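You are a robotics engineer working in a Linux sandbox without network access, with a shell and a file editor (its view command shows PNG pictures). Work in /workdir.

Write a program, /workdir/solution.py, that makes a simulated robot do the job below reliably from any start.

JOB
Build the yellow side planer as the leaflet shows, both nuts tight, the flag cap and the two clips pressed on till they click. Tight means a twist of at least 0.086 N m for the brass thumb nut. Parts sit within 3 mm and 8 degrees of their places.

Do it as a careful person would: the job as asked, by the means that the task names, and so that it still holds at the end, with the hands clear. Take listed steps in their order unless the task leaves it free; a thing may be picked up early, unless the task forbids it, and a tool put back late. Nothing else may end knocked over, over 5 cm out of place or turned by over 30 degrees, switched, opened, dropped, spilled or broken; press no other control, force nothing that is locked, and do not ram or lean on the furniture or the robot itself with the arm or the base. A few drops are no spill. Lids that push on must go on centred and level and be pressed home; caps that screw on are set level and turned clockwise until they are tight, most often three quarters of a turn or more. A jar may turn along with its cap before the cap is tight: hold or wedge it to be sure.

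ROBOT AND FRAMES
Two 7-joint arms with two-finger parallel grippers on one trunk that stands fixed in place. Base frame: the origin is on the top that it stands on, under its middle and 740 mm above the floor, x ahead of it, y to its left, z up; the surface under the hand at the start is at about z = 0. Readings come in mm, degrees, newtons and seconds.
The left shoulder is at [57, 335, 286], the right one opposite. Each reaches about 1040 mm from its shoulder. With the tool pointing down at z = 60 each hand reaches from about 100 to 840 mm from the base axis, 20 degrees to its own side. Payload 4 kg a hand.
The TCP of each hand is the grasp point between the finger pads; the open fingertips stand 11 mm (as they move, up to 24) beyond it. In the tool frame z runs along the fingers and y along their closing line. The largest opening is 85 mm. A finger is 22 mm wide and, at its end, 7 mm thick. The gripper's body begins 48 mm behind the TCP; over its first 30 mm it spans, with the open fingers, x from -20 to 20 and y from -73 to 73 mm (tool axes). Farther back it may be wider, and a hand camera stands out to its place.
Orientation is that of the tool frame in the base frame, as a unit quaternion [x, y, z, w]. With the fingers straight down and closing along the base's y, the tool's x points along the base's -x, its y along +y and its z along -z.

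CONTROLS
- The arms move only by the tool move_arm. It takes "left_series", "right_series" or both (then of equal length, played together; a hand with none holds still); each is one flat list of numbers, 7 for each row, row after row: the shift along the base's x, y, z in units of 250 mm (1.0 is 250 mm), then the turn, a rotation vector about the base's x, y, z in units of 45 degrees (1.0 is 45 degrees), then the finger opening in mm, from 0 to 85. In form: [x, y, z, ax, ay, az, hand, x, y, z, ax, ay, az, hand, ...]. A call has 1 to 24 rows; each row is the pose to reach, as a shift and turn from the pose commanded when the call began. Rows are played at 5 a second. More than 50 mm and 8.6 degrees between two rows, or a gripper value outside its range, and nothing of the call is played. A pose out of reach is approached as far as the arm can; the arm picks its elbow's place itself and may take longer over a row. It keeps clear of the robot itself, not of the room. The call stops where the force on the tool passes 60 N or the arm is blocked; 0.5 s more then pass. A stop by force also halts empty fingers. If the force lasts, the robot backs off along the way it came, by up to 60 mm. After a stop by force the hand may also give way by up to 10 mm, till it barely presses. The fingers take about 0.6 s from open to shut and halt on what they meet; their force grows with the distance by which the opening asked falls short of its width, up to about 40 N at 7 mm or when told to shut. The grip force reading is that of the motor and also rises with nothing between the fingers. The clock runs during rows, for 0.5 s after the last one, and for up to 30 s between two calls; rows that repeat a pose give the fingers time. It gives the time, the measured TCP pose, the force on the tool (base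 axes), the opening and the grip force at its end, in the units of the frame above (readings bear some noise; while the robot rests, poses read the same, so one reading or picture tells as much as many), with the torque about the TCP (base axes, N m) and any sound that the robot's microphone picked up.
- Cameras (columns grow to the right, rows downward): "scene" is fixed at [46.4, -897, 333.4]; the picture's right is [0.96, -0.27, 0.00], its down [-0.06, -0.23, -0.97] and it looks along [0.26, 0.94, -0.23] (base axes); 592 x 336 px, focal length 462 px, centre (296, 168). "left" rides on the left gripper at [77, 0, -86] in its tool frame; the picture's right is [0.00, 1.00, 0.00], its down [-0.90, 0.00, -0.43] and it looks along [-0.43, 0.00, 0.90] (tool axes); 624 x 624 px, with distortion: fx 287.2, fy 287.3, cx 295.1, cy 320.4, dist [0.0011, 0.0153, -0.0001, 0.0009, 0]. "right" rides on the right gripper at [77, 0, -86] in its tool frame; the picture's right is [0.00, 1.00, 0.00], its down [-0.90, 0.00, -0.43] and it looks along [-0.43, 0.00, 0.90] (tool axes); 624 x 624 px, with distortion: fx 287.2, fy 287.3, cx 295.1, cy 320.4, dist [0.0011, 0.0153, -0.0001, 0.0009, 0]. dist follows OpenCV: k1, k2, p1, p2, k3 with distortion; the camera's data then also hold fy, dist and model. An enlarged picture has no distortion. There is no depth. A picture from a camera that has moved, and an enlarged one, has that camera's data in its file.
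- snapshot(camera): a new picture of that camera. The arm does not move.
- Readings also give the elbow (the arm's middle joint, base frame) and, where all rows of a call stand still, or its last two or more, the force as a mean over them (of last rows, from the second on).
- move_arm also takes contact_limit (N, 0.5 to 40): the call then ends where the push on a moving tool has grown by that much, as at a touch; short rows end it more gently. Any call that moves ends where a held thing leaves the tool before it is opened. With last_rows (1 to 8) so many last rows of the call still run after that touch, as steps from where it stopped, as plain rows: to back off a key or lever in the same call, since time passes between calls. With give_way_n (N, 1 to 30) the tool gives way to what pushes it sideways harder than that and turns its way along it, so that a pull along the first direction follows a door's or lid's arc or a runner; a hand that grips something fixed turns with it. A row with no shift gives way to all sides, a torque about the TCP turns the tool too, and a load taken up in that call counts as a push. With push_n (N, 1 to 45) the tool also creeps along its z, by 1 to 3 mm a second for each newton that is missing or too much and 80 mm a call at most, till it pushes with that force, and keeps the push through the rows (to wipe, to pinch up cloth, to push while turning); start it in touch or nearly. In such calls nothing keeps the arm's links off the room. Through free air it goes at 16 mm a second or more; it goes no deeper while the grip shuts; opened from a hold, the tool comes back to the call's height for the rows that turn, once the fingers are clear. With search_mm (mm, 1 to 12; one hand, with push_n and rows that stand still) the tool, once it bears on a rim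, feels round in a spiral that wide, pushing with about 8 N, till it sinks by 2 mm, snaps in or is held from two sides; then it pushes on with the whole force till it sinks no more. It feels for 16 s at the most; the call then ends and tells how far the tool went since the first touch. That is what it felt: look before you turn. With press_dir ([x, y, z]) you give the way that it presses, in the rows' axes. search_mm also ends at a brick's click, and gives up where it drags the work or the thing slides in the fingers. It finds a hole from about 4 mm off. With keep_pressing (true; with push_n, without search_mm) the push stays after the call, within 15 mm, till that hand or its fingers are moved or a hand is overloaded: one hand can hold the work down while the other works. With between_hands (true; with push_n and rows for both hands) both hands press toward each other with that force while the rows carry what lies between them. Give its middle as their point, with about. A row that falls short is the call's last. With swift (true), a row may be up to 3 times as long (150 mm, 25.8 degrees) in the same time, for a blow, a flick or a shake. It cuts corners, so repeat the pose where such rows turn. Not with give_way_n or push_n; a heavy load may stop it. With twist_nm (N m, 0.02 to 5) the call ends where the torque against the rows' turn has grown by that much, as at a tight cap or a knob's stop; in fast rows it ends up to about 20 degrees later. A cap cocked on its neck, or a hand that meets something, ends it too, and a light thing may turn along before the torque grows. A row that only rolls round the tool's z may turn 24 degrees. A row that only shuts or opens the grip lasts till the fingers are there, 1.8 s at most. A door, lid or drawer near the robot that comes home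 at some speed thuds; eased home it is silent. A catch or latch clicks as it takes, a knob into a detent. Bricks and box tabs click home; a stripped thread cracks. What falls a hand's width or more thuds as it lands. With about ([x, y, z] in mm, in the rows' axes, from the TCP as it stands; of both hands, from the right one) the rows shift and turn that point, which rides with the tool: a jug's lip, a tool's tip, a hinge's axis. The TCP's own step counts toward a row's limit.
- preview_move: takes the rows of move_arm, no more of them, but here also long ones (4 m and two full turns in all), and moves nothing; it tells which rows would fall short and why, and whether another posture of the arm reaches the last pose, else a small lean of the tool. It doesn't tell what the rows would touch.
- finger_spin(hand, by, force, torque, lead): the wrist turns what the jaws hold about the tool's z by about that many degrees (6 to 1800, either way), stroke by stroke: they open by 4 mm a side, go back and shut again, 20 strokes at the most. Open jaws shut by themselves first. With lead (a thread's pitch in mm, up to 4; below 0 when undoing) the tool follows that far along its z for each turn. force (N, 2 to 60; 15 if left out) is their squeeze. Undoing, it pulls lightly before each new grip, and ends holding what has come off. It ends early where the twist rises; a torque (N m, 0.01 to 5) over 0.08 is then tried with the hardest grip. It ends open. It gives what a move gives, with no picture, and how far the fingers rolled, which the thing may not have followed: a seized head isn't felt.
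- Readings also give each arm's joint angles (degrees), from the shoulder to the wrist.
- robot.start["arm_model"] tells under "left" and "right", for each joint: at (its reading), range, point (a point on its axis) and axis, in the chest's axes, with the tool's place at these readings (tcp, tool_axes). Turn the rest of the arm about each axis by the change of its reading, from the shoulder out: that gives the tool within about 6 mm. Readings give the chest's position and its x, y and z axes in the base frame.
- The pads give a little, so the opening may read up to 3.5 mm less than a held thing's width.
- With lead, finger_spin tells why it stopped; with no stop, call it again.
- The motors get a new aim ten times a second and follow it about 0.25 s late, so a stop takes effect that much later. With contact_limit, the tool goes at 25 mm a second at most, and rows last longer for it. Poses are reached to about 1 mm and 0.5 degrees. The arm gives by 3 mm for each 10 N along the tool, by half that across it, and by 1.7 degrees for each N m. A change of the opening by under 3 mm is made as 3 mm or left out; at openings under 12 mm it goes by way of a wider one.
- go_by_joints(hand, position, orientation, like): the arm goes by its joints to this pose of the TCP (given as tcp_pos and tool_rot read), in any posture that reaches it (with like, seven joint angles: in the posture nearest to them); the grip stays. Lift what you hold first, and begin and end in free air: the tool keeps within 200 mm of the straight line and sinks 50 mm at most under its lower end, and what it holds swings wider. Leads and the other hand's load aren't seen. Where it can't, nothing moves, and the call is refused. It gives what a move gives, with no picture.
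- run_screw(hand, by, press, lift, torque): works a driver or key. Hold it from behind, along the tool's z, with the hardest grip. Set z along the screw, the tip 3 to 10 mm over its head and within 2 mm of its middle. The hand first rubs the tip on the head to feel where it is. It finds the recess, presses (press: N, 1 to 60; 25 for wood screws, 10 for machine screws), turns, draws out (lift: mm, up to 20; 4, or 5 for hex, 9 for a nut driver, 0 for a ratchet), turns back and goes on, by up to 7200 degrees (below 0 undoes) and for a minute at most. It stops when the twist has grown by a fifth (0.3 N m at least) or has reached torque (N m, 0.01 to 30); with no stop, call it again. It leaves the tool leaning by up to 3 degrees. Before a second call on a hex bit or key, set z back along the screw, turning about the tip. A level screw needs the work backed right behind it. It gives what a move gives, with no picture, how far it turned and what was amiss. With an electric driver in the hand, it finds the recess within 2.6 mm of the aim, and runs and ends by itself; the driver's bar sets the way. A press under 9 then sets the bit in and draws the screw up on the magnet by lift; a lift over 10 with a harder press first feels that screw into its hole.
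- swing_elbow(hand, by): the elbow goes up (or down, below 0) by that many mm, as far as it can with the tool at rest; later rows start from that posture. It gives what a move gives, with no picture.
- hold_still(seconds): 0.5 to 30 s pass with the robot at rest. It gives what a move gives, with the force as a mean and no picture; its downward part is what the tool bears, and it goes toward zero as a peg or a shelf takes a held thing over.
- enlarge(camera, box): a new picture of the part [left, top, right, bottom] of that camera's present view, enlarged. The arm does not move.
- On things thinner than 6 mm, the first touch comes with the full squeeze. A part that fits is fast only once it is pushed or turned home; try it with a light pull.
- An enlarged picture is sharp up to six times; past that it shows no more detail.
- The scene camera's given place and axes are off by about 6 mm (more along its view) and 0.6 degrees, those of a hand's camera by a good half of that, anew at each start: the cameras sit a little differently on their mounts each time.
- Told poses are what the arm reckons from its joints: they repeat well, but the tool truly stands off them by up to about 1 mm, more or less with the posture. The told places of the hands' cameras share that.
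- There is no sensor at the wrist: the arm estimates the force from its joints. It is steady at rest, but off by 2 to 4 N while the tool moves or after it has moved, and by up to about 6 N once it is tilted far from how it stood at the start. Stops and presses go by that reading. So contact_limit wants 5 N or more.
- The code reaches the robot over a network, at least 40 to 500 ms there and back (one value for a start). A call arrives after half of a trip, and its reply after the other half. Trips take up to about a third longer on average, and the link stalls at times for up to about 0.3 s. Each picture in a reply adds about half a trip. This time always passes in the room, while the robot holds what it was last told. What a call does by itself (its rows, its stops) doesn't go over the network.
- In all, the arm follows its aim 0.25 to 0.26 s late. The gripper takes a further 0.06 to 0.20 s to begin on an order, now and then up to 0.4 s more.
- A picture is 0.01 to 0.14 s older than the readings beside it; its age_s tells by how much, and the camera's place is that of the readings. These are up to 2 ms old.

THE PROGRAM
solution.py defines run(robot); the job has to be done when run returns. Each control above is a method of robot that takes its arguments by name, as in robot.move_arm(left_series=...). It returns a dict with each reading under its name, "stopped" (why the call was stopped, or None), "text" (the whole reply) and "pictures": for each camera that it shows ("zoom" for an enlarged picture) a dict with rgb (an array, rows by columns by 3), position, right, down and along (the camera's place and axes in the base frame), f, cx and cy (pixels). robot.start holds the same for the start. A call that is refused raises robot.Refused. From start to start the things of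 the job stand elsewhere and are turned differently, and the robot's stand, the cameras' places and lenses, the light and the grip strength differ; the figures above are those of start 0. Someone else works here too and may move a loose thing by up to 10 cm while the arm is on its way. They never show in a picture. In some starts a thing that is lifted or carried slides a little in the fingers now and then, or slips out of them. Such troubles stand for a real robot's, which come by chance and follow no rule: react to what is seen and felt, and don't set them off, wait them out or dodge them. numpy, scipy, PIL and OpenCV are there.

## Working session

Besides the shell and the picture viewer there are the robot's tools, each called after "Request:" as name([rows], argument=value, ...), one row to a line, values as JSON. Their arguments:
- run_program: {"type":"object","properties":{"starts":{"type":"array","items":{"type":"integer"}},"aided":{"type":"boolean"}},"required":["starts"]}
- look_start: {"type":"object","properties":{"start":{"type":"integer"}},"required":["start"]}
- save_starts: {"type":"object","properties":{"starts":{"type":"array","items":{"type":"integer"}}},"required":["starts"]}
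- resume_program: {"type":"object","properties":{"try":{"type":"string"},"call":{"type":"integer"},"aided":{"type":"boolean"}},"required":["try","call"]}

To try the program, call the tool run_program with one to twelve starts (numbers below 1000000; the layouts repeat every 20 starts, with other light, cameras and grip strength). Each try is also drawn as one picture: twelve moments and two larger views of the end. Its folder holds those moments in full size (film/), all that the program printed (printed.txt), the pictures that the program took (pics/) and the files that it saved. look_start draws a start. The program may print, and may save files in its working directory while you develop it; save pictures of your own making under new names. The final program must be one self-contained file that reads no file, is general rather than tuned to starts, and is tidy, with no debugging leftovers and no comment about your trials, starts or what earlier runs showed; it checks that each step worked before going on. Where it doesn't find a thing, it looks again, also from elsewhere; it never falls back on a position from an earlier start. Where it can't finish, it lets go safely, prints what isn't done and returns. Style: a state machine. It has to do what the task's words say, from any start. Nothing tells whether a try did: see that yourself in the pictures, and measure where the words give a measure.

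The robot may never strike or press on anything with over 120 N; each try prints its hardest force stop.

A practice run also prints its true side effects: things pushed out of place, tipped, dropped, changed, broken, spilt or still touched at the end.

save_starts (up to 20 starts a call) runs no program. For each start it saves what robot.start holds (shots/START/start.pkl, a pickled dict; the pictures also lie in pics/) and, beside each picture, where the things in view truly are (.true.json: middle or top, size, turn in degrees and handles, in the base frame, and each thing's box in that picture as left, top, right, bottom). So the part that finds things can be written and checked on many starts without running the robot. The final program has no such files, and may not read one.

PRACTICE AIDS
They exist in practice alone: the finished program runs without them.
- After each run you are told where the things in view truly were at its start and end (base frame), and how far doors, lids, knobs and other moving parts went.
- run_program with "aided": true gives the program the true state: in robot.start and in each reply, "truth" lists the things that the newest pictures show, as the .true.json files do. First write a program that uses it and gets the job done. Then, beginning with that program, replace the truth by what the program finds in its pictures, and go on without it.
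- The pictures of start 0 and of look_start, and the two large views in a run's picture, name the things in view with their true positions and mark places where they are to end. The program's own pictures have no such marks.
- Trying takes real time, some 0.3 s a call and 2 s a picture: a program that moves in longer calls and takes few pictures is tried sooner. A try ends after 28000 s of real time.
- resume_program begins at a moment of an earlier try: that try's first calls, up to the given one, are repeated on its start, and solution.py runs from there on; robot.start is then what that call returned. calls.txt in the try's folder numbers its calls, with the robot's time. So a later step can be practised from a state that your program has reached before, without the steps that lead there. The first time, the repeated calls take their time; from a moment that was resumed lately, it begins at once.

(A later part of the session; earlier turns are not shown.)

```bash
cd /workdir; cat src/j_job.py
```

```text
# ---------------------------------------------------------------- the job, as a state machine

class State(enum.Enum):
    FIND_HULL = enum.auto()
    CALIBRATE = enum.auto()
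    SURVEY = enum.auto()
    CHOOSE = enum.auto()
    APPROACH = enum.auto()
    RAKE = enum.auto()
    GRASP = enum.auto()
    CARRY = enum.auto()
    SET_ASIDE = enum.auto()
    INSERT = enum.auto()
    SCREW = enum.auto()
    PRESS = enum.auto()
    PUSH = enum.auto()
    RELEASE = enum.auto()
    INSPECT = enum.auto()
    RECOVER = enum.auto()
    FINISH = enum.auto()
    END = enum.auto()


MISREADINGS = ValueError, cv2.error, QhullError        # what a picture that shows nothing usable can lead to
PATIENCE = 15               # setbacks that one step may have
INSPECTIONS = 3             # at most, before the cover and at the end
FUMBLES = 3                 # setbacks with one hold, after which the part is put back
RAKES = 6                   # at most, in one step
TOUCH, PULL, FIRM, HARDEST_PRESS = 8.0, 12.0, 18.0, 52.0        # N
TIGHT = 0.18                # N m
THREAD_PITCH = 0.8
NUT_GRIP = 16.0, 24.0       # the openings with which a nut is held and let go
LOOK_FROM = 55.0            # how far above a grip the hand stops for a close look
THIN = 6.0                  # what is thinner is taken with the fingertips on the ground
NEXT = {"set": State.RELEASE, "screw": State.SCREW, "press": State.PRESS}
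RETRIES = [(0, 0), (0, 0), (1.2, 0), (-1.2, 0), (0, 1.2), (0, -1.2), (2.4, 0), (-2.4, 0)]


class Job:
    """Each state is the method of its name, and returns the next state."""

    def __init__(self, robot):
        self.link = Link(robot)
        self.arms = [Arm(self.link, name) for name in ("left", "right")]
        self.world = World()
        self.planners = [Planner(self.world, self.arms, slack) for slack in (0, 1, 1.7)]
        self.planner, self.router = self.planners[:2]       # one plans a pick, and a slacker one what follows it
        self.crew = Crew(self.planners)
        self.eyes = Eyes(self.crew)
        self.calibrated = False
        self.plan = None
        self.held = None            # the held part's pose in the tool's frame
        self.seat = None            # where it is going, as the working arm tells it
        self.barred = []
        self.fumbles = 0
        self.inspections = collections.Counter()
        self.rakes = collections.Counter()
        self.setbacks = collections.Counter()

    def run(self, state=State.FIND_HULL):
        while state is not State.END:
            try:
                state = getattr(self, state.name.lower())()
            except (Setback, *MISREADINGS) as setback:
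                print(f"{state.name}: {setback}")
                state = State.RECOVER if self.patient() else State.FINISH

    def patient(self):
        """Counts a setback against the present step, and tells whether to go on with it."""
        step = next(iter(self.world.todo), None)
        self.setbacks[step] += 1
        return self.setbacks[step] <= PATIENCE

    def find_hull(self):
        self.world.set_board(levelled(self.eyes.find_hull()))
        return State.CALIBRATE

    def calibrate(self):
        hulls = [self.eyes.calibrate(arm) for arm in self.arms]
        self.world.set_board(on_board(hulls[1]))
        for arm, hull in zip(self.arms, hulls):
            arm.offset = self.world.board[:3, 3] - hull[:3, 3]
            arm.aim = shift(*arm.offset) @ arm.aim
        self.calibrated = True
        return State.SURVEY

    def survey(self):
        self.eyes.survey()
        return State.CHOOSE

    def choose(self):
        world = self.world
        for step, thing in itertools.product(world.todo, list(world.loose)):
            if step.kind is world.todo[0].kind and step.way == "set" and thing in world.loose and world.is_on(step, thing):
                world.loose.remove(thing)
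                world.build_in(step, world.seat(step, thing.pose))
        step = next(iter(world.todo), None)
        if (step is None or step.kind is COVER) and self.inspections[step] < INSPECTIONS:
            return State.INSPECT
        if step is None:
            return State.FINISH
        things = [thing for thing in world.loose if thing.kind is step.kind]
        if not things:
            world.loose = []
            raise Setback(f"no {step.kind.name} is to be seen")
        for self.planner, self.router in zip(self.planners, self.planners[1:]):
            plan = self.planner.choose(things, step, self.barred)
            if not (plan and plan.grip.sound) and self.rakes[step] < RAKES and self.planner is self.planners[0]:
                plan = next(filter(None, (self.router.raking(thing, self.barred) for thing in things)), plan)
            if plan:
                self.plan = plan
                return State.APPROACH
        self.barred = []
        self.eyes.doubts += things
        raise Setback(f"the {step.kind.name} lies where no hand can take it")

    def approach(self):
        plan, world = self.plan, self.world
        arm, thing = plan.arm, plan.thing
        pick = thing.pose @ plan.grip.taking
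        self.barred.append((arm, pick))
        if arm.opening > max(60, plan.opening):
            arm.set_opening(plan.opening)
        if np.linalg.norm(step_between(arm.aim, raised(pick, LOOK_FROM))) > 25:
            self.crew.travel(arm, pick, plan.joints)
        arm.opening = plan.opening
        arm.move(raised(pick, LOOK_FROM), raised(pick, LOOK_FROM))
        seen = self.eyes.confirm(arm, thing)
        if seen is None:
            self.eyes.doubts.append(thing)
            raise Setback(f"the {thing.kind.name} is not where it was seen")
        self.barred.pop()
        plan.thing = world.loose[world.loose.index(thing)] = seen
        change = np.linalg.norm(step_between(pick, plan.thing.pose @ plan.grip.taking))
        cost, opening = (self.router if plan.grip.rakes else self.planner).pick_cost(plan.thing, plan.grip)
        if change > (9 if cost < np.inf else 1):
            return State.CHOOSE if self.patient() else State.FINISH
        arm.opening = plan.opening = opening if cost < np.inf else plan.opening
        return State.RAKE if plan.grip.rakes else State.GRASP

    def rake(self):
        """Slides a part that lies too cramped for a sound grip along: between the open fingers or, from a column's foot, in a pinch."""
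        plan = self.plan
        arm, thing, grip = plan.arm, plan.thing, plan.grip
        start = thing.pose @ grip.taking
        self.barred.append((arm, start))
        self.rakes[self.world.todo[0]] += 1
        arm.move(raised(start, LOOK_FROM - 10))
        if not arm.feel(start, TOUCH, step=5):
            if grip.draws:
                arm.feel(thing.pose @ grip.tool, TOUCH - 2)
                arm.set_opening(grip.width - thing.kind.squeeze)
            arm.feel(shift(*plan.goal.pose[:2, 3] - thing.pose[:2, 3]) @ arm.aim, TOUCH, step=5)
            arm.set_opening(plan.opening)
        arm.move(raised(arm.aim, LOOK_FROM), step=15)
        self.world.loose.remove(thing)
        return State.SURVEY

    def grasp(self):
        plan, world = self.plan, self.world
        arm, thing, grip = plan.arm, plan.thing, plan.grip
        pick = thing.pose @ grip.taking
        self.barred.append((arm, pick))
        arm.move(raised(pick, LOOK_FROM - 10))
        if arm.feel(pick, TOUCH + 2, step=5) and arm.tool[2, 3] > pick[2, 3] + 2:
            raise Setback(f"the fingers met something on their way down to the {thing.kind.name}")
        if grip.width < THIN:
            arm.feel(raised(pick, -THIN), TOUCH - 2)
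        miss = (inv(arm.tool) @ pick)[:3, 3] * (1, 0, 1)
        arm.set_opening(grip.width - thing.kind.squeeze)
        if not self.holding():
            arm.set_opening(plan.opening)
            self.eyes.doubts.append(thing)
            raise Setback(f"the fingers did not shut on the {thing.kind.name}")
        world.loose.remove(thing)
        self.link.snapped = False
        self.held = shift(*miss) @ inv(grip.tool)
        if plan.goal.step and world.is_on(plan.goal.step, thing):
            self.seat = shift(*thing.pose[:2, 3] - plan.goal.pose[:2, 3]) @ plan.goal.pose
            return NEXT[plan.goal.step.way]
        arm.move(raised(arm.aim, LIFT), step=8)
        if self.look_in_hand() < 0.48:
            self.put_down()
            raise Setback(f"the {thing.kind.name} did not hang in the fingers as planned")
        self.fumbles = 0
        return State.CARRY

    def holding(self):
        arm, width = self.plan.arm, self.plan.grip.width
        return 0.72 * width < arm.width < width + 4 and arm.reading("finger_force") > 0.9

    def look_in_hand(self):
        """Measures the held part's pose; returns how well the picture bears that out."""
        plan = self.plan
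        if not self.holding():
            raise Setback(f"the {plan.thing.kind.name} has slipped out of the fingers")
        fit = self.eyes.in_hand(plan.arm, plan.thing.kind, self.held)
        if fit.support > 0.6:
            self.held = fit.pose
        return fit.support

    @property
    def grip(self):
        """The grip as it was last seen."""
        return Grip(inv(self.held), inv(self.held), self.plan.grip.width)

    def carry(self):
        plan = self.plan
        arm, grip = plan.arm, self.grip
        for goal in self.router.goals_for(plan, grip):
            way = self.router.carriage(arm, arm.joints, arm.aim, plan.thing, grip, goal)
            if way:
                plan.goal = goal
                arm.follow(way)
                return State.INSERT if goal.step else State.SET_ASIDE
        self.put_down()
        raise Setback(f"the {plan.thing.kind.name} can be set nowhere as it is held")

    def put_down(self):
        """Lowers what is held onto whatever is under it, and lets go."""
        arm = self.plan.arm
        lowest = self.plan.thing.kind.shape.lowest(arm.tool @ self.held)
        arm.feel(raised(arm.aim, -max(1.0, lowest)), TOUCH - 2, step=5)
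        self.let_go()

    def let_go(self):
        arm = self.plan.arm
        arm.set_opening(self.plan.grip.width + 8)
        self.held = None
        arm.move(raised(arm.aim, LOOK_FROM - 10), step=15)

    def set_aside(self):
        plan = self.plan
        self.look_in_hand()
        grip = self.grip
        place, early = plan.goal.pose @ grip.tool, self.router.place_cost(plan.thing, grip, plan.goal)[1]
        plan.arm.move(raised(place, early + 6), step=8)
        plan.arm.feel(raised(place, early or -plan.thing.kind.overshoot), TOUCH - 2)
        self.let_go()
        self.world.loose.append(Thing(plan.thing.kind, plan.goal.landing))
        return State.CHOOSE if self.patient() else State.FINISH

    def insert(self):
        plan, world = self.plan, self.world
        arm, kind, step = plan.arm, plan.thing.kind, plan.goal.step
        for offset in RETRIES:
            self.link.snapped = False
            hull = self.look_at_base()
            self.look_in_hand()
            grip = self.grip
            plan.goal.pose = world.seat(step, plan.goal.pose)
            self.seat = hull @ inv(world.hull.pose) @ plan.goal.pose
            cost, early = self.router.place_cost(plan.thing, grip, plan.goal)
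            if cost == np.inf:
                break
            place = self.seat @ grip.tool
            across = place[:3, 1] * (1, 1, 0)
            place = shift(*offset[0] * np.cross(across, EZ) + offset[1] * across) @ place
            arm.move(raised(place, kind.engages + HOVER), raised(place, kind.engages + 4), step=8)
            if self.lower(raised(place, early or -kind.overshoot), early):
                return NEXT[step.way]
            arm.move(raised(arm.aim, place[2, 3] - arm.aim[2, 3] + kind.engages + HOVER), step=8)
        print(f"INSERT: the {kind.name} did not go on; it is taken anew")
        plan.goal = Goal(plan.thing.pose)
        return State.CARRY if self.patient() else State.FINISH

    def lower(self, goal, early):
        """Lowers the held part gently, then firmly, then feeling round. Tells whether it has found its seat."""
        arm, kind, step = self.plan.arm, self.plan.thing.kind, self.plan.goal.step
        centred = np.hypot(*apply(inv(self.held), (0, 0, fingertip(arm.width) - 5))[:2]) < 12
        enough = max(step.leeway, kind.drops + 1.2)
        arm.feel(goal, TOUCH)
        height = self.height()
        for _ in range(3):
            if not centred and step.leeway + early < height < kind.engages - 4:
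                arm.stir(FIRM)
                arm.feel(goal, 0.6 * FIRM)
                height = self.height()
        if height > step.leeway + early and centred and not kind.gentle:
            arm.feel(goal, FIRM)
            height = self.height()
        if height > enough and centred and not kind.gentle:
            arm.search()
            height = self.height()
        return height <= enough

    def height(self):
        """How far above its seat the held part is seen; infinite if it is askew."""
        self.look_in_hand()
        T = self.plan.arm.tool @ self.held
        return self.plan.thing.kind.height(T, self.seat) if np.linalg.norm(step_between(self.seat, T)[3:]) < 6 else np.inf

    def look_at_base(self):
        """The hull's pose as the working arm tells it. A held cover hides the hull, and is taken aside for that."""
        arm, kind = self.plan.arm, self.plan.thing.kind
        hover = arm.aim
        if kind is COVER:
            arm.move(raised(hover, 30), shift(90, 0, 30) @ hover)
        hull = self.eyes.base(arm, [(kind.shape, arm.tool @ self.held)])
        if kind is COVER:
            arm.move(raised(hover, 30), hover)
        return hull

    def screw(self):
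        arm = self.plan.arm
        shut, wide = NUT_GRIP
        nut = (arm.tool @ self.held)[:3, 3]
        left = nut[2] - self.seat[2, 3]
        lowest = pose(swing(arm.aim[:3, 2], -EZ) @ arm.aim[:3, :3], nut + EZ * (1.8 + fingertip(shut) - left))

        def at(roll, strokes):
            return raised(lowest, max(0.0, left - THREAD_PITCH * strokes / 5)) @ turn(EZ, roll)

        arm.play([shift(*nut) @ turn(-EZ, roll) @ shift(*-nut) @ arm.aim for roll in np.linspace(0, STROKE, 5)[1:]], [shut] * 4)
        arm.set_opening(wide)
        self.held = None
        arm.move(at(STROKE, 0))
        rolls = np.array([1, -1, -3, -3, -1, 1, 3, 3]) * STROKE / 3
        openings = [wide] * 3 + [shut] * 4 + [wide]
        loose, done = min(30.0, left / THREAD_PITCH * 180 / STROKE - 8), 0     # strokes: while the nut is sure to run free, and made
        while done + 3 <= loose and not arm.play([at(roll, done + k) for k in range(3) for roll in rolls], openings * 3)["stopped"]:
            done += 3
        tight = 0
        for k in range(done, 70):
            arm.opening = wide
            arm.move(at(-STROKE, k))
            reply = self.link.call("finger_spin", hand=arm.name, by=2 * STROKE, force=15, torque=TIGHT, lead=THREAD_PITCH)
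            arm.aim, arm.opening = arm.tool, arm.width
            if "nothing" in str(reply["stopped"]):
                break
            if "twist" in str(reply["stopped"]):
                tight += 2
            else:       # a second stroke means that the twist rose, and that the hardest grip slid on the nut
                tight = tight + 1 if float(reply.get("strokes", 1)) > 1 else 0
            if tight >= 4:
                return State.RELEASE
        raise Setback("the nut did not get tight")

    def press(self):
        """Presses the held part home. Where it slides in the fingers before it clicks, it is left on its peg."""
        arm = self.plan.arm
        left = (arm.tool @ self.held)[2, 3] - self.seat[2, 3]
        if self.bear_down(max(left, 1.2) + 1.5):
            return State.RELEASE
        on_peg = arm.aim
        if arm.feel(raised(on_peg, 7.5), PULL):        # it is fast, though nothing was heard
            return State.RELEASE
        arm.feel(on_peg, TOUCH)
        return State.PUSH

    def push(self):
        """Presses the part home from above, with the shut fingers."""
        arm, step = self.plan.arm, self.plan.goal.step
        self.let_go()
        tool, joints = self.planner.pushing(arm, step.kind, self.seat)
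        self.crew.travel(arm, tool, joints)
        arm.opening = 0.0
        arm.move(raised(tool, LOOK_FROM), raised(tool, LOOK_FROM))
        self.find_seat()
        tool = shift(*self.seat[:2, 3] - tool[:2, 3]) @ tool
        arm.move(raised(tool, 12), step=15)
        if not arm.feel(raised(tool, -6), TOUCH) or not self.bear_down(step.leeway):
            arm.move(raised(arm.aim, LOOK_FROM), step=15)
            raise Setback(f"the {step.kind.name} did not click")
        arm.move(raised(arm.aim, 4))
        return State.RELEASE

    def bear_down(self, depth):
        """Presses ever harder, till the part clicks or the hand has sunk by the depth, and eases off. Tells whether it clicked."""
        arm = self.plan.arm
        start, resting = arm.aim, arm.reading("ft_force")[2]
        for by in np.arange(2.5, 36, 2.5):
            if self.link.snapped or start[2, 3] - arm.tool[2, 3] > depth or arm.reading("ft_force")[2] - resting > HARDEST_PRESS:
                break
            if arm.play([raised(start, 1.2 - by)] + [raised(start, -by)] * 2)["stopped"]:
                break
        arm.play(line(arm.aim, raised(start, arm.tool[2, 3] - start[2, 3] - 1), 5, 5))
        return self.link.snapped

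    def find_seat(self):
        """Measures anew where the seat is, with the part on it."""
        step = self.plan.goal.step
        hull = self.eyes.base(self.plan.arm, [(step.kind.shape, self.seat)])
        self.seat = hull @ inv(self.world.hull.pose) @ self.world.seat(step, self.seat)

    def release(self):
        plan, world = self.plan, self.world
        arm, step = plan.arm, plan.goal.step
        self.let_go()
        if step.way != "set":
            self.find_seat()
        seen = self.eyes.near_seat(arm, step.kind, self.seat)
        if seen is None:
            raise Setback(f"the {step.kind.name} is not on its seat")
        if not is_home(seen, self.seat):
            print(f"RELEASE: the {step.kind.name} is caught above its seat; it is taken anew")
            world.loose.append(seen)
            return State.CHOOSE if self.patient() else State.FINISH
        world.build_in(step, world.seat(step, self.seat))
        self.barred = []
        return State.CHOOSE

    def inspect(self):
        """Looks over what the cover is about to hide or, at the end, over the parts on top."""
        world, arm = self.world, self.plan.arm
        stage = next(iter(world.todo), None)
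        self.inspections[stage] += 1
        if not self.crew.hover(arm, looking_down(*world.hull.pose[:2, 3], 190)):
            raise Setback(f"the {arm.name} arm does not reach over the hull")
        hull = self.eyes.base(arm)
        amiss = [step for step, seat in world.seats.items() if (stage or step.way == "press")
                 and not is_home(self.eyes.near_seat(arm, step.kind, hull @ seat, world.built[step]), hull @ seat)]
        for step in amiss:
            world.take_out(step)
        if amiss:
            raise Setback("no longer on its seat: " + ", ".join(step.kind.name for step in amiss))
        self.inspections[stage] = INSPECTIONS
        return State.CHOOSE

    def recover(self):
        for arm in self.arms:
            arm.aim = arm.tool
        if self.held is not None and self.holding():
            self.fumbles += 1
            if self.fumbles >= FUMBLES:
                self.plan.goal = Goal(self.plan.thing.pose)
            self.plan.arm.move(raised(self.plan.arm.aim, LIFT), step=8)
            self.look_in_hand()
            return State.CARRY
        self.unhand()
        return State.SURVEY if self.calibrated else State.FIND_HULL

    def unhand(self):
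        """Opens fingers that are shut on nothing, or on something that they do not carry."""
        self.held = None
        if self.plan and self.plan.arm.opening < self.plan.grip.width:
            self.plan.arm.set_opening(max(self.plan.arm.width, self.plan.grip.width) + 8)

    def finish(self):
        with contextlib.suppress(Setback):
            if self.held is not None and self.holding():
                self.put_down()
        with contextlib.suppress(Setback):
            self.unhand()
        for arm in self.arms:
            with contextlib.suppress(Setback):
                self.crew.park(arm)
        todo = [step.kind.name for step in self.world.todo]
        print("Not done: " + ", ".join(todo) if todo else "The planer is built.")
        return State.END


def run(robot):
    Job(robot).run()
```

```bash
cd /workdir; cat src/i_eyes.py; cat src/b_parts.py
```

```text
# ---------------------------------------------------------------- getting about, and looking for things

class Crew:
    """Moves empty hands about: one arm works while the other stays out of its way."""

    def __init__(self, planners):
        self.planner, self.lander, self.riser = planners        # ever slacker: the way straight up is the safest that there is

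    def rise(self, arm):
        top = self.riser.above(arm, arm.joints, arm.aim)[0]
        if top is not arm.aim:
            with contextlib.suppress(Shortfall):
                arm.move(top, step=40)

    def park(self, arm):
        joints = parked(arm)
        if np.abs(arm.joints - joints).max() > 10:
            self.rise(arm)
            arm.go_by_joints(arm.chain.forward(joints)[0], joints)

    def travel(self, arm, tool, joints):
        """Takes the hand, by way of a point high above it, to a pose with those joints."""
        for other in self.planner.arms:
            if other is not arm:
                self.park(other)
        top, joints = self.lander.above(arm, joints, tool)
        self.rise(arm)
        if not self.planner.passable(arm, arm.joints, joints):
            self.park(arm)
        arm.go_by_joints(top, joints)

    def hover(self, arm, tool):
        """Takes the open hand to a pose in free air. Tells whether the arm reaches it."""
        joints = next(self.planner.postures(arm, tool, self.planner.world.pillars()), None)
        if joints is not None:
            self.travel(arm, tool, joints)
            if np.linalg.norm(step_between(arm.aim, tool)) > 1 or arm.opening < 85:
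                arm.opening = 85.0
                arm.move(tool, tool)
        return joints is not None


LOOKOUTS = [(0, looking_down(285, 150, 394)), (1, looking_down(285, -280, 394)),
            (0, looking_down(400, 330, 394)), (1, looking_down(400, -450, 394)),
            (0, looking_down(370, 0, 250)), (1, looking_down(370, -150, 250)),
            (0, looking_down(330, 60, 350, -90)), (1, looking_down(330, -190, 350, 90)),
            (0, looking_down(330, 330, 300, 90)), (1, looking_down(330, -420, 300, -90))]
WORK_AREA = Shape([box((30, 680), (-650, 540), (0, 1))])
PART_HEIGHT = 22.0
JIG_PLAY = [(0, 0, 0), (2.5, 0, 0), (-2.5, 0, 0), (0, 3, 0), (0, -3, 0), (0, 0, 1.5), (0, 0, -1.5), (0, 6, 0), (0, -6, 0)]


def blobs(view, likeness, least, most):
    """The outlines, at a part's usual height, of the patches with an area (square mm) in that range; the largest first."""
    found = []
    for contour in cv2.findContours(np.uint8(likeness > 0.5), cv2.RETR_EXTERNAL, cv2.CHAIN_APPROX_NONE)[0]:
        outline = view.at_height(contour[:, 0], PART_HEIGHT)
        area = (cv2.contourArea(contour) + len(contour) / 2) * view.pixel_size(outline.mean(axis=0)) ** 2
        if least < area < most:
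            found.append((area, outline))
    return [outline for _, outline in sorted(found, key=lambda blob: -blob[0])]


def is_central(view, point):
    return abs(view.project(point)[0][0] - view.centre[0]) < 0.7 * view.f


def shows(view, free, thing):
    """Whether a wide view shows the thing's hue all over its place."""
    mask = view.mask(thing.kind.painted, thing.pose)
    return is_central(view, thing.middle) and mask.any() and free[mask].all() and view.likeness(thing.kind.colour)[mask].mean() > 0.6


class Eyes:
    """Finds the hull and the parts with the hands' cameras, and keeps the world up to date."""

    def __init__(self, crew):
        self.crew = crew
        self.arms, self.world = crew.planner.arms, crew.planner.world
        self.doubts = []            # things that a close look did not bear out
        self.worths = {}            # of the sightings by which things are known
        trunk = [(arm.chain.shoulder[:2], 54, 330) for arm in self.arms] + [((0, 0), 85, 200)]
        self.trunk = Shape([lathe([(radius, 0), (radius, top)], *at, 12) for at, radius, top in trunk])

    def look(self, arm, points=None, border=6.0, without=None):
        view = arm.look(points, border)
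        view.screens += [(self.trunk, np.eye(4))] + self.world.screens(without)
        return view

    def lookouts(self):
        """Takes the arms in turn to the lookouts; yields the arm that stands at one."""
        for side, tool in LOOKOUTS:
            if self.crew.hover(self.arms[side], tool):
                yield self.arms[side]

    def identify(self, arm, outline, kinds, relief, guesses=()):
        """The best sighting for a blob, from an enlarged picture of it."""
        near = (outline.min(axis=0) + outline.max(axis=0)) / 2
        reach = np.linalg.norm(outline - near, axis=1).max() / 2 + 6
        size = max(kind.shape.size for kind in kinds)
        view = self.look(arm, outline, 12 + max(0.0, size - 2 * reach) * (0.6 if kinds[0] is not FLAG else 1.1))
        guesses = [guess for guess in guesses if guess.kind in kinds and np.linalg.norm(guess.middle - near) < size + 20]
        return Patch(view, kinds, near, reach).recognise(relief, guesses)

    def find_hull(self):
        for arm in self.lookouts():
            view = arm.look()
            for outline in blobs(view, view.likeness(HULL.colour), 12000, 40000):
                sighting = self.identify(arm, outline, [HULL], Relief())
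                if sighting.support > 0.7 and sighting.seen > 0.9:
                    return sighting.thing.pose
        raise Setback("the hull is not to be seen")

    def calibrate(self, arm):
        """Finds where the arm's camera sits, by its own fingers and the level hull. Returns the hull's pose as this arm tells it."""
        hull = self.world.hull.pose
        tool = looking_down(*hull[:2, 3], 150)
        if not self.crew.hover(arm, tool):
            raise Setback(f"the {arm.name} arm does not reach over the hull")
        hand = hand_shape(round(arm.width, 1))
        seen = arm.look(np.vstack([self.world.hull.skin] + [apply(tool, solid.corners) for solid in hand.solids[:2]]), 10)
        mount = arm.mount
        for reach in (6.0, 1.5, 1.0):
            fingers = fit_shape(hand, np.eye(4), [View(seen.picture, mount)], (8, 8, 8, 0.01, 0.01, 0.5), reach)
            mount = inv(fingers.pose) @ mount
            view = View(seen.picture, seen.tool @ mount, seen.screens)
            fit = fit_shape(HULL.shape, hull, [view], (8, 8, 8, 1, 1, 1), reach)
            hull = fit.pose
            if reach > 1:
                mount = pose(seen.tool[:3, :3].T @ swing(hull[:3, 2], EZ) @ view.camera[:3, :3], mount[:3, 3])
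        if min(fingers.support, fit.support) < 0.5:
            raise Setback(f"the {arm.name} camera shows its fingers or the hull too poorly")
        arm.mount = mount
        return levelled(hull)

    def survey(self):
        """Looks for all the parts that are still needed, from one lookout after another until none is missing.

        Faint sightings count only where no lookout gives a better one.
        """
        world = self.world
        remembered = [thing for thing in world.loose if not self.doubted(thing)]
        world.loose, faint = [], []
        for count, arm in enumerate(self.lookouts()):
            if not count:
                self.check_board(arm)
            view = arm.look()
            view.screens += [(self.trunk, np.eye(4)), (LEAFLET, world.board)]
            free = view.mask(WORK_AREA, np.eye(4)) & ~covered(view, view.screens, 6)
            if count < 2:
                arm.wood = view.wood = np.median(view.tones[free & view.mask(BOARD, world.board)], axis=0)
                self.find_clutter(view, keep=count > 0)
                world.loose += [thing for thing in remembered if self.is_wanted(thing) and shows(view, free, thing)]
            for kinds in dict.fromkeys(tuple(look_alikes(kind)) for kind in PARTS):
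                faint += self.sweep(arm, view, free, kinds, thorough=count >= 2)
            if count and not self.unfound():
                break
        for sighting in sorted(faint, key=lambda sighting: 0.4 * self.doubted(sighting.thing) - sighting.worth):
            if self.is_wanted(sighting.thing) and (sighting.sure or sighting.thing.kind is world.todo[0].kind):
                world.loose.append(sighting.thing)

    def check_board(self, arm):
        with contextlib.suppress(Setback):
            hull = on_board(self.locate(arm))
            if not self.world.in_jig(hull):
                self.world.set_board(hull)

    def doubted(self, thing):
        return sum(other.kind is thing.kind and np.linalg.norm(other.middle - thing.middle) < 10 for other in self.doubts)

    def unfound(self):
        """How many parts of each kind are still needed and not known to lie anywhere."""
        world = self.world
        return collections.Counter(step.kind for step in world.todo) - collections.Counter(thing.kind for thing in world.loose)

    def has_room(self, thing):
        """Whether the thing lies on the table, where no known one does."""
        overlaps = [(other.kind.shape.gap(apply(inv(other.pose), thing.skin)) < 1).mean() for other in self.world.loose]
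        return max(overlaps, default=0) < 0.3 and WORK_AREA.gap(thing.middle[None] * (1, 1, 0))[0] < 1

    def is_wanted(self, thing):
        return thing.kind in self.unfound() and self.has_room(thing)

    def find_clutter(self, view, keep):
        """Takes what is large and teal for a heap of cloth."""
        teal = cv2.GaussianBlur(view.colours["teal"], (0, 0), 2) * ~covered(view, view.screens, 0)
        heaps = [view.at_height(view.project(outline)[0], 10) for outline in blobs(view, teal, 4000, 150000)]
        self.world.clutter = (self.world.clutter if keep else []) + [
            Pillar(np.vstack([heap[::8] + 25 * EZ, (heap[::8] + heap.mean(axis=0)) / 2 + 120 * EZ])) for heap in heaps]

    def sweep(self, arm, view, free, kinds, thorough):
        """Adds to the world what lies in the blobs of one hue that nothing known explains. Returns the faint sightings."""
        world, colour, faint, passed = self.world, kinds[0].colour, [], []
        sizes = [kind.painted.size for kind in kinds]
        guesses = [Thing(step.kind, raised(world.seat(step), by)) for step in world.todo
                   if step.kind is world.todo[0].kind for by in (0, step.kind.engages / 2)]
        see_through = colour != "yellow" and (thorough or colour != "brass")        # shade on yellow looks like brass
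        while len(passed) < 6 and any(kind in self.unfound() for kind in kinds):
            known = [(t.kind.shape, t.pose) for t in world.things() if not (see_through and t.kind.colour == "yellow")]
            likeness = view.likeness(colour) * (free & ~covered(view, known, 2.5))
            fresh = [outline for outline in blobs(view, likeness, 0.1 * min(sizes) ** 2, 2.5 * max(sizes) ** 2)
                     if (thorough or is_central(view, outline.mean(axis=0)))
                     and all(np.linalg.norm(outline.mean(axis=0) - point) > 6 for point in passed)]
            if not fresh:
                break
            sighting = self.identify(arm, fresh[0], kinds, Relief(world), guesses)
            if not self.adopt(sighting):
                passed.append(fresh[0].mean(axis=0))
                faint += [sighting] if sighting.likely else []
        return faint

    def adopt(self, sighting):
        """Takes a firm sighting into the world, if need be in place of a much poorer one of its kind. Tells whether it did."""
        thing, loose = sighting.thing, self.world.loose
        if not sighting.firm or self.doubted(thing) or not self.has_room(thing):
            return False
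        if thing.kind not in self.unfound():
            poorer = [other for other in loose if other.kind is thing.kind and self.worths.get(other, np.inf) < sighting.worth - 0.2]
            if not poorer:
                return False
            loose.remove(min(poorer, key=self.worths.get))
        loose.append(thing)
        self.worths[thing] = sighting.worth
        return True

    def confirm(self, arm, thing):
        """The loose thing as a close look shows it, or None. Where one view leaves doubt, a second one is taken."""
        def patch():
            return Patch(self.look(arm, thing.skin, 18, thing), [thing.kind], apply(thing.pose, thing.kind.painted.middle), reach=10)

        first, stand = patch(), arm.aim
        sighting = first.recognise(Relief(self.world, without=thing), [thing])
        turned_over = angle_between(sighting.thing.pose[2, :3], thing.pose[2, :3]) > 120
        poor = sighting.support < 0.62 or sighting.seen < 0.45
        doubt = poor or thing.kind.askew(sighting.thing.pose) or turned_over or self.doubted(thing)
        if doubt and sighting.fill > 0.3 and self.step_aside(arm, thing):
            pair = Pair([first, patch()], sighting.thing)
            arm.move(stand)
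            sighting = pair.recognise([thing.pose, sighting.thing.pose])
        return sighting.thing if sighting.likely else None

    def step_aside(self, arm, thing):
        """Shifts the hand to where it sees the thing from another side. Tells whether there was room for that."""
        def merit(tool):
            view = View(arm.lens, tool @ arm.mount, [(hand_shape(round(arm.width, 1)), tool)] + self.world.screens(thing))
            parallax = angle_between(view.eye - thing.middle, (arm.tool @ arm.mount)[:3, 3] - thing.middle)
            return view.sees(thing.skin).mean() * min(parallax, 22)

        pillars = self.world.pillars()
        for tool in sorted((shift(*offset) @ arm.aim for offset in ring(0, 0, 15, 65, 8)), key=merit, reverse=True)[:5]:
            poses = line(arm.aim, tool, 25, 5)
            clear = all(hand_room(pillars, raised(T, -10), arm.opening) > 3 for T in poses)
            if clear and self.crew.planner.glide(arm, arm.joints, poses, pillars) is not None:
                arm.follow(poses + [tool])
                return True
        return False

    def in_hand(self, arm, kind, held):
        """The fit of a held part in the tool's frame. It may have slid down the pads, or swung between them."""
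        shape = kind.shape.squashed(held[1, :3], arm.width) if kind.soft else kind.shape
        view = self.look(arm, apply(arm.tool @ held, shape.skin()), 9)
        hanging = view.tool @ pose(swing(EZ, view.tool[2, :3] * (-1, 0, -1)))
        view, start = view.within(hanging), inv(hanging) @ view.tool @ held
        fit = fit_shape(shape, start, [view], (0.6, 0.4, 0.6, 0.7, 1.5, 0.7), 1.5)
        if fit.support < 0.8 or np.linalg.norm(step_between(start, fit.pose) / (1, 1, 1, 3, 3, 3)) > 1.2:
            pinch, by = apply(view.tool, (0, 0, fingertip(arm.width) - 5)), min(12.0, 500 / shape.size)
            starts = [shift(*pinch + (0, 0, down)) @ turn(EY, by * k) @ shift(*-pinch) @ start
                      for down in (0, 5) for k in (0, -1, 1, -2, 2, -3, 3)]
            fits = [fit] + [fit_shape(shape, T, [view], (1.5, 0.5, 5, 1.5, 10, 1.5), 3.5) for T in starts]
            moved = [np.linalg.norm(apply(f.pose, shape.skin()) - apply(start, shape.skin()), axis=1).mean() for f in fits]
            fit = fits[np.argmax([f.support - 0.025 * min(by, 4.0) for f, by in zip(fits, moved)])]
        return Fit(inv(view.tool) @ fit.pose, fit.support, fit.count)

    def base(self, arm, screens=()):
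        """The hull's pose as this arm tells it from where it stands. The world follows it."""
        hull = self.locate(arm, screens)
        self.world.set_hull(on_board(hull))
        return hull

    def locate(self, arm, screens=()):
        """Measures the hull's pose, by the cover once that is on. Where it is not in its place, it is looked for around that."""
        world = self.world
        thing = next((thing for thing in world.built.values() if thing.kind is COVER), world.hull)

        def look(points):
            view = arm.look(points)
            view.screens += [(t.kind.shape, t.pose) for t in world.things(thing) if t is not world.hull] + list(screens)
            return view

        def fit_near(T):
            view, fits = look(apply(T, thing.kind.shape.skin())), []
            view.screens.append((BLOCKS, world.board if T is thing.pose else raised(T, BOARD_TOP - T[2, 3])))
            for x, y, yaw in JIG_PLAY:
                fits.append(fit_shape(IN_JIG[thing.kind], nudged(T, np.r_[x, y, 0, 0, 0, yaw]), [view], (2.5, 2.5, 1.5, 0.3, 0.3, 1), 2.5))
                if fits[0].support > 0.93:
                    break
            return max(fits, key=lambda fit: fit.support + 0.02 * (fit is fits[0]))

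        fit = fit_near(thing.pose)
        if fit.support < 0.78:
            patch = Patch(look(None), [thing.kind], thing.middle, reach=120)
            ways = [patch.align(thing.kind, thing.pose @ turn(EZ, yaw)) for yaw in range(-20, 21, 2)]
            guess = patch.judge(thing.kind, max(ways, key=lambda way: way[0])[1], 1.0).thing.pose
            fit = max(fit, fit_near(guess), key=lambda fit: fit.support)
        if fit.support < 0.6 or fit.count < 50:
            raise Setback("the hull is not seen where it was")
        return fit.pose @ inv(thing.pose) @ world.hull.pose

    def near_seat(self, arm, kind, seat, built=None):
        """The part as it is seen on its seat or, unless it was built in before, caught just above it; or None."""
        view = self.look(arm, apply(seat, kind.shape.skin()), 12, built)
        fit = fit_shape(kind.shape, seat, [view], (1.0, 1.0, 1.5, 2, 2, 2) if built else (0.7, 0.7, 3, 2, 2, 2), 2.5)
        if fit.support < 0.88 and kind.drops and not built:
            tilt, middle = min(25.0, 400 / kind.shape.size), shift(*apply(seat, kind.shape.middle))
            starts = [nudged(middle, np.r_[EZ * kind.engages / 2, axis]) @ inv(middle) @ seat
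                      for axis in [np.zeros(3), *ring(0, 0, 0, tilt, 6), *ring(0, 0, 0, 2 * tilt, 10)]]
            rival = max((fit_shape(kind.shape, T, [view], (3, 3, 2, tilt / 2, tilt / 2, 2), 3.0) for T in starts), key=lambda f: f.support)
            fit = rival if rival.support > fit.support + 0.03 else fit
        return Thing(kind, fit.pose) if fit.support > 0.65 else None


def is_home(thing, seat):
    """Whether a part that was seen near its seat is on it."""
    if thing is None:
        return False
    gap = step_between(seat, thing.pose)
    return max(*np.abs(gap[:3]), thing.kind.height(thing.pose, seat)) < 3.5 and np.linalg.norm(gap[3:]) < 9


# ---------------------------------------------------------------- the parts (each with z = 0 at its underside)

OUTLINE = [(-45, -125), (-45, 95), (45, 125), (45, -125)]
HALF_THICKNESS = 13.0                       # of the hull and of the cover
STUDS = [(13, 30), (13, -108)]              # bow, stern
SLUG_HOLES = [(-31, y) for y in (-90, -40, 10, 60)]
POCKETS = [(-95, 20), (40, 90)]             # their ends along y; both span x from -12 to 38
POCKET_DEPTH = 10.0
PIVOT = (8, -20)
PLATE_THICKNESS = 4.7
BOARD_TOP = 18.0


def flat(points, z):
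    return [(x, y, z) for x, y in points]


def rectangle(xs, ys):
    return [(xs[0], ys[0]), (xs[1], ys[0]), (xs[1], ys[1]), (xs[0], ys[1])]


def slab():
    return Solid(flat(OUTLINE, 0) + flat(OUTLINE, HALF_THICKNESS), outlined=False)


def hull_shape():
    top = HALF_THICKNESS
    studs = [lathe([(2.5, top), (2.5, top + 27.8), (1.45, top + 28.8)], x, y, 12, False) for x, y in STUDS]
    pockets = [mark(flat(rectangle((-12, 38), ends), top), trim=1.5) for ends in POCKETS]
    return Shape([slab()] + studs, [mark(flat(OUTLINE, top), trim=6)] + pockets)


def cover_shape():
    top = HALF_THICKNESS
    solids = [slab(), box((-35, -25), (-55, 35), (top - 3, top + 14), 1.5, False),
              lathe([(3, top), (3, top + 17.2), (2.2, top + 18)], *PIVOT, 16, False)]
    solids += [lathe([(2, top), (2, top + 4.5)], 13, y, 12, False) for y in (50, -90)]
    solids += [box((35, 43), (PIVOT[1] + 2.5 * s, PIVOT[1] + 5.5 * s), (top - 1, top + 8), 0, False) for s in (-1, 1)]
    arrow = mark(flat([(-35.4, 79.9), (-24.8, 79.9), (-30.1, 90.9)], top), spacing=1.2, trim=0.6)
    return Shape(solids, [mark(flat(OUTLINE, top), trim=6), arrow] + [round_mark(x, y, top, 2.9) for x, y in STUDS])


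def footed(shape, z):
    """The hull's or the cover's shape with the hull's lower edges, which show wherever a side does."""
    corners = np.array(flat(OUTLINE, z), float)
    feet = [mark([a, b], unit(np.cross(EZ, unit(b - a)) + 0.2 * EZ), 3.0, False, 6) for a, b in zip(corners, np.roll(corners, -1, axis=0))]
    return Shape(shape.solids, [shape.marks] + feet)


def bracket_shape(post, height):
    """A plate with its stud hole at the origin, and a post with a peg on top at y = post."""
    return Shape([box((-9, 9), (-10, post + 9), (0, PLATE_THICKNESS), 0.5),
                  box((-6, 6), (post - 6, post + 6), (1, height), 1.55),
                  lathe([(3, height - 1), (3, height + 8), (1.8, height + 9.2)], 0, post, 16)],
                 [round_mark(0, 0, PLATE_THICKNESS, 2.9), round_mark(0, post - 18, PLATE_THICKNESS, 2.35)])


def foam_shape(length):
    half = length / 2 - 0.15
    top = flat(rectangle((-24.15, 24.15), (0.25 - half, half - 0.25)), 17.75)
    creases = [mark([a, b], unit((a + b) * (1, 1, 0)) + 0.13 * EZ, 1.5, closed=False, trim=2) for a, b in zip(top, np.roll(top, -1, axis=0))]
    return Shape([box((-24.4, 24.4), (-half, half), (0, 18), 1.6)], creases)


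def slug_shape():
    return Shape([lathe([(6.7, 0), (7.45, 1.5), (7.45, 16.5), (6.7, 18)])],
                 [round_mark(0, 0, 18, 6.7), round_mark(0, 0, 0, 6.7, -EZ)])


def nut_shape():
    return Shape([lathe([(8.5, 0), (9.0, 0.6), (9.0, 10.3), (6.9, 12.5)])], [round_mark(0, 0, 0, 2.8, -EZ), round_mark(0, 0, 0, 8.6, -EZ)])


def cap_shape():
    return Shape([lathe([(6.7, 0), (7.0, 0.3), (7.0, 7.9), (5.5, 10.7), (3.5, 11.5), (1.5, 12.0)])],
                 [round_mark(0, 0, 10.7, 5.5), round_mark(0, 0, 0, 3.2, -EZ)])


def flag_shape():
    return Shape([lathe([(8, 0), (8, 7.6), (7.25, 8.4)]), box((5, 115), (-1.95, 1.95), (0.6, 4.5), 0.7),
                  box((80, 115), (-45, 0), (1.4, 3.4), 0.3)], [round_mark(0, 0, 8.4, 4), round_mark(0, 0, 0, 4, -EZ)])


def clip_shape():
    jaws = [(x * 6.35, y * half, z) for x in (-1, 1) for y in (-1, 1) for half, z in ((6.8, 11.5), (6.8, 24.2), (3.1, 41.2))]
    return Shape([lathe([(7.0, 0), (7.95, 0.9), (7.95, 11.2)]), Solid(jaws, 0.5)],
                 [np.c_[ring(0, 0, 0, 1.5, 10)[:, [2, 0, 1]] + (7.3 * s, 0, 20.9),
                        np.cross(EX, ring(0, 0, 0, 1, 10)[:, [2, 0, 1]]), np.tile(s * EX, (10, 1))] for s in (-1, 1)])


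# ---------------------------------------------------------------- the hand (in the tool's frame)

def fingertip(opening):
    """How far the fingertips stand beyond the TCP."""
    return float(np.sqrt(57.15 ** 2 - (opening / 2 - 5.2) ** 2) - 33.0)


def pad(opening, side):
    tip, a = fingertip(opening), np.radians(np.linspace(0, 90, 7))
    profile = [(s * (5.9 + 5.1 * np.cos(t)), tip - 5.1 + 5.1 * np.sin(t)) for s in (-1, 1) for t in a]
    profile += [(-11, tip - 37.5), (11, tip - 37.5)]
    return Solid([(x, side * (opening / 2 + y), z) for x, z in profile for y in (0, 6.5)])


@functools.lru_cache(None)
def hand_shape(opening):
    """The pads first, then the fingers' backs, their links and the gripper's body."""
    tip, half = fingertip(opening), opening / 2
    solids = [pad(opening, s) for s in (-1, 1)]
    solids += [box((-7.5, 7.5), (s * (half + 6), s * (half + 14)), (tip - 40, tip - 5.5), 0, False) for s in (-1, 1)]
    for s in (-1, 1):
        knuckle = [(half + 1, tip - 37), (half + 17, tip - 36), (half + 33, tip - 45), (half + 33, tip - 54), (half + 1, tip - 50)]
        outer = [(half + 22, tip - 50), (half + 33, tip - 46), (70, -68), (70, -92), (30, -96)]
        inner = [(half + 2, tip - 42), (half + 14, tip - 42), (20, -80), (6, -80)]
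        for outline, depth in ((knuckle, 14), (outer, 14), (inner, 19.5)):
            solids.append(Solid([(x, s * y, z) for x in (-depth, depth) for y, z in outline], outlined=False))
    solids += [box((-20, 20), (-22, 22), (-100, -50), 0, False), lathe([(30, -72), (39, -95), (45, -170)], count=12, outlined=False),
               box((-55, -29), (-18, 18), (-122, -80), 0, False)]
    return Shape(solids)


CAMERA_HOUSINGS = [box((40, 102), (-17, 17), (-118, -80)), box((35, 77), (-47, 47), (-167, -138))]


@functools.lru_cache(None)
def hand_probes(opening):
    """Points on the hand, and the room that each of them needs."""
    solids = hand_shape(opening).solids + CAMERA_HOUSINGS
    grades = [(2.5, 0.8)] * 2 + [(3.0, 1.0)] * 2 + [(5.0, 3.0)] * 7 + [(14.0, 8.0)] * 4
    skins = [solid.skin(spacing) for solid, (spacing, _) in zip(solids, grades)]
    return np.vstack(skins), np.concatenate([np.full(len(skin), room) for skin, (_, room) in zip(skins, grades)])


@functools.lru_cache(None)
def hand_outline(opening):
    """Few points on the hand, with all its corners among them."""
    solids = hand_shape(opening).solids + CAMERA_HOUSINGS
    return np.vstack([solid.corners for solid in solids] + [solid.skin(30.0) for solid in solids[4:]])
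```

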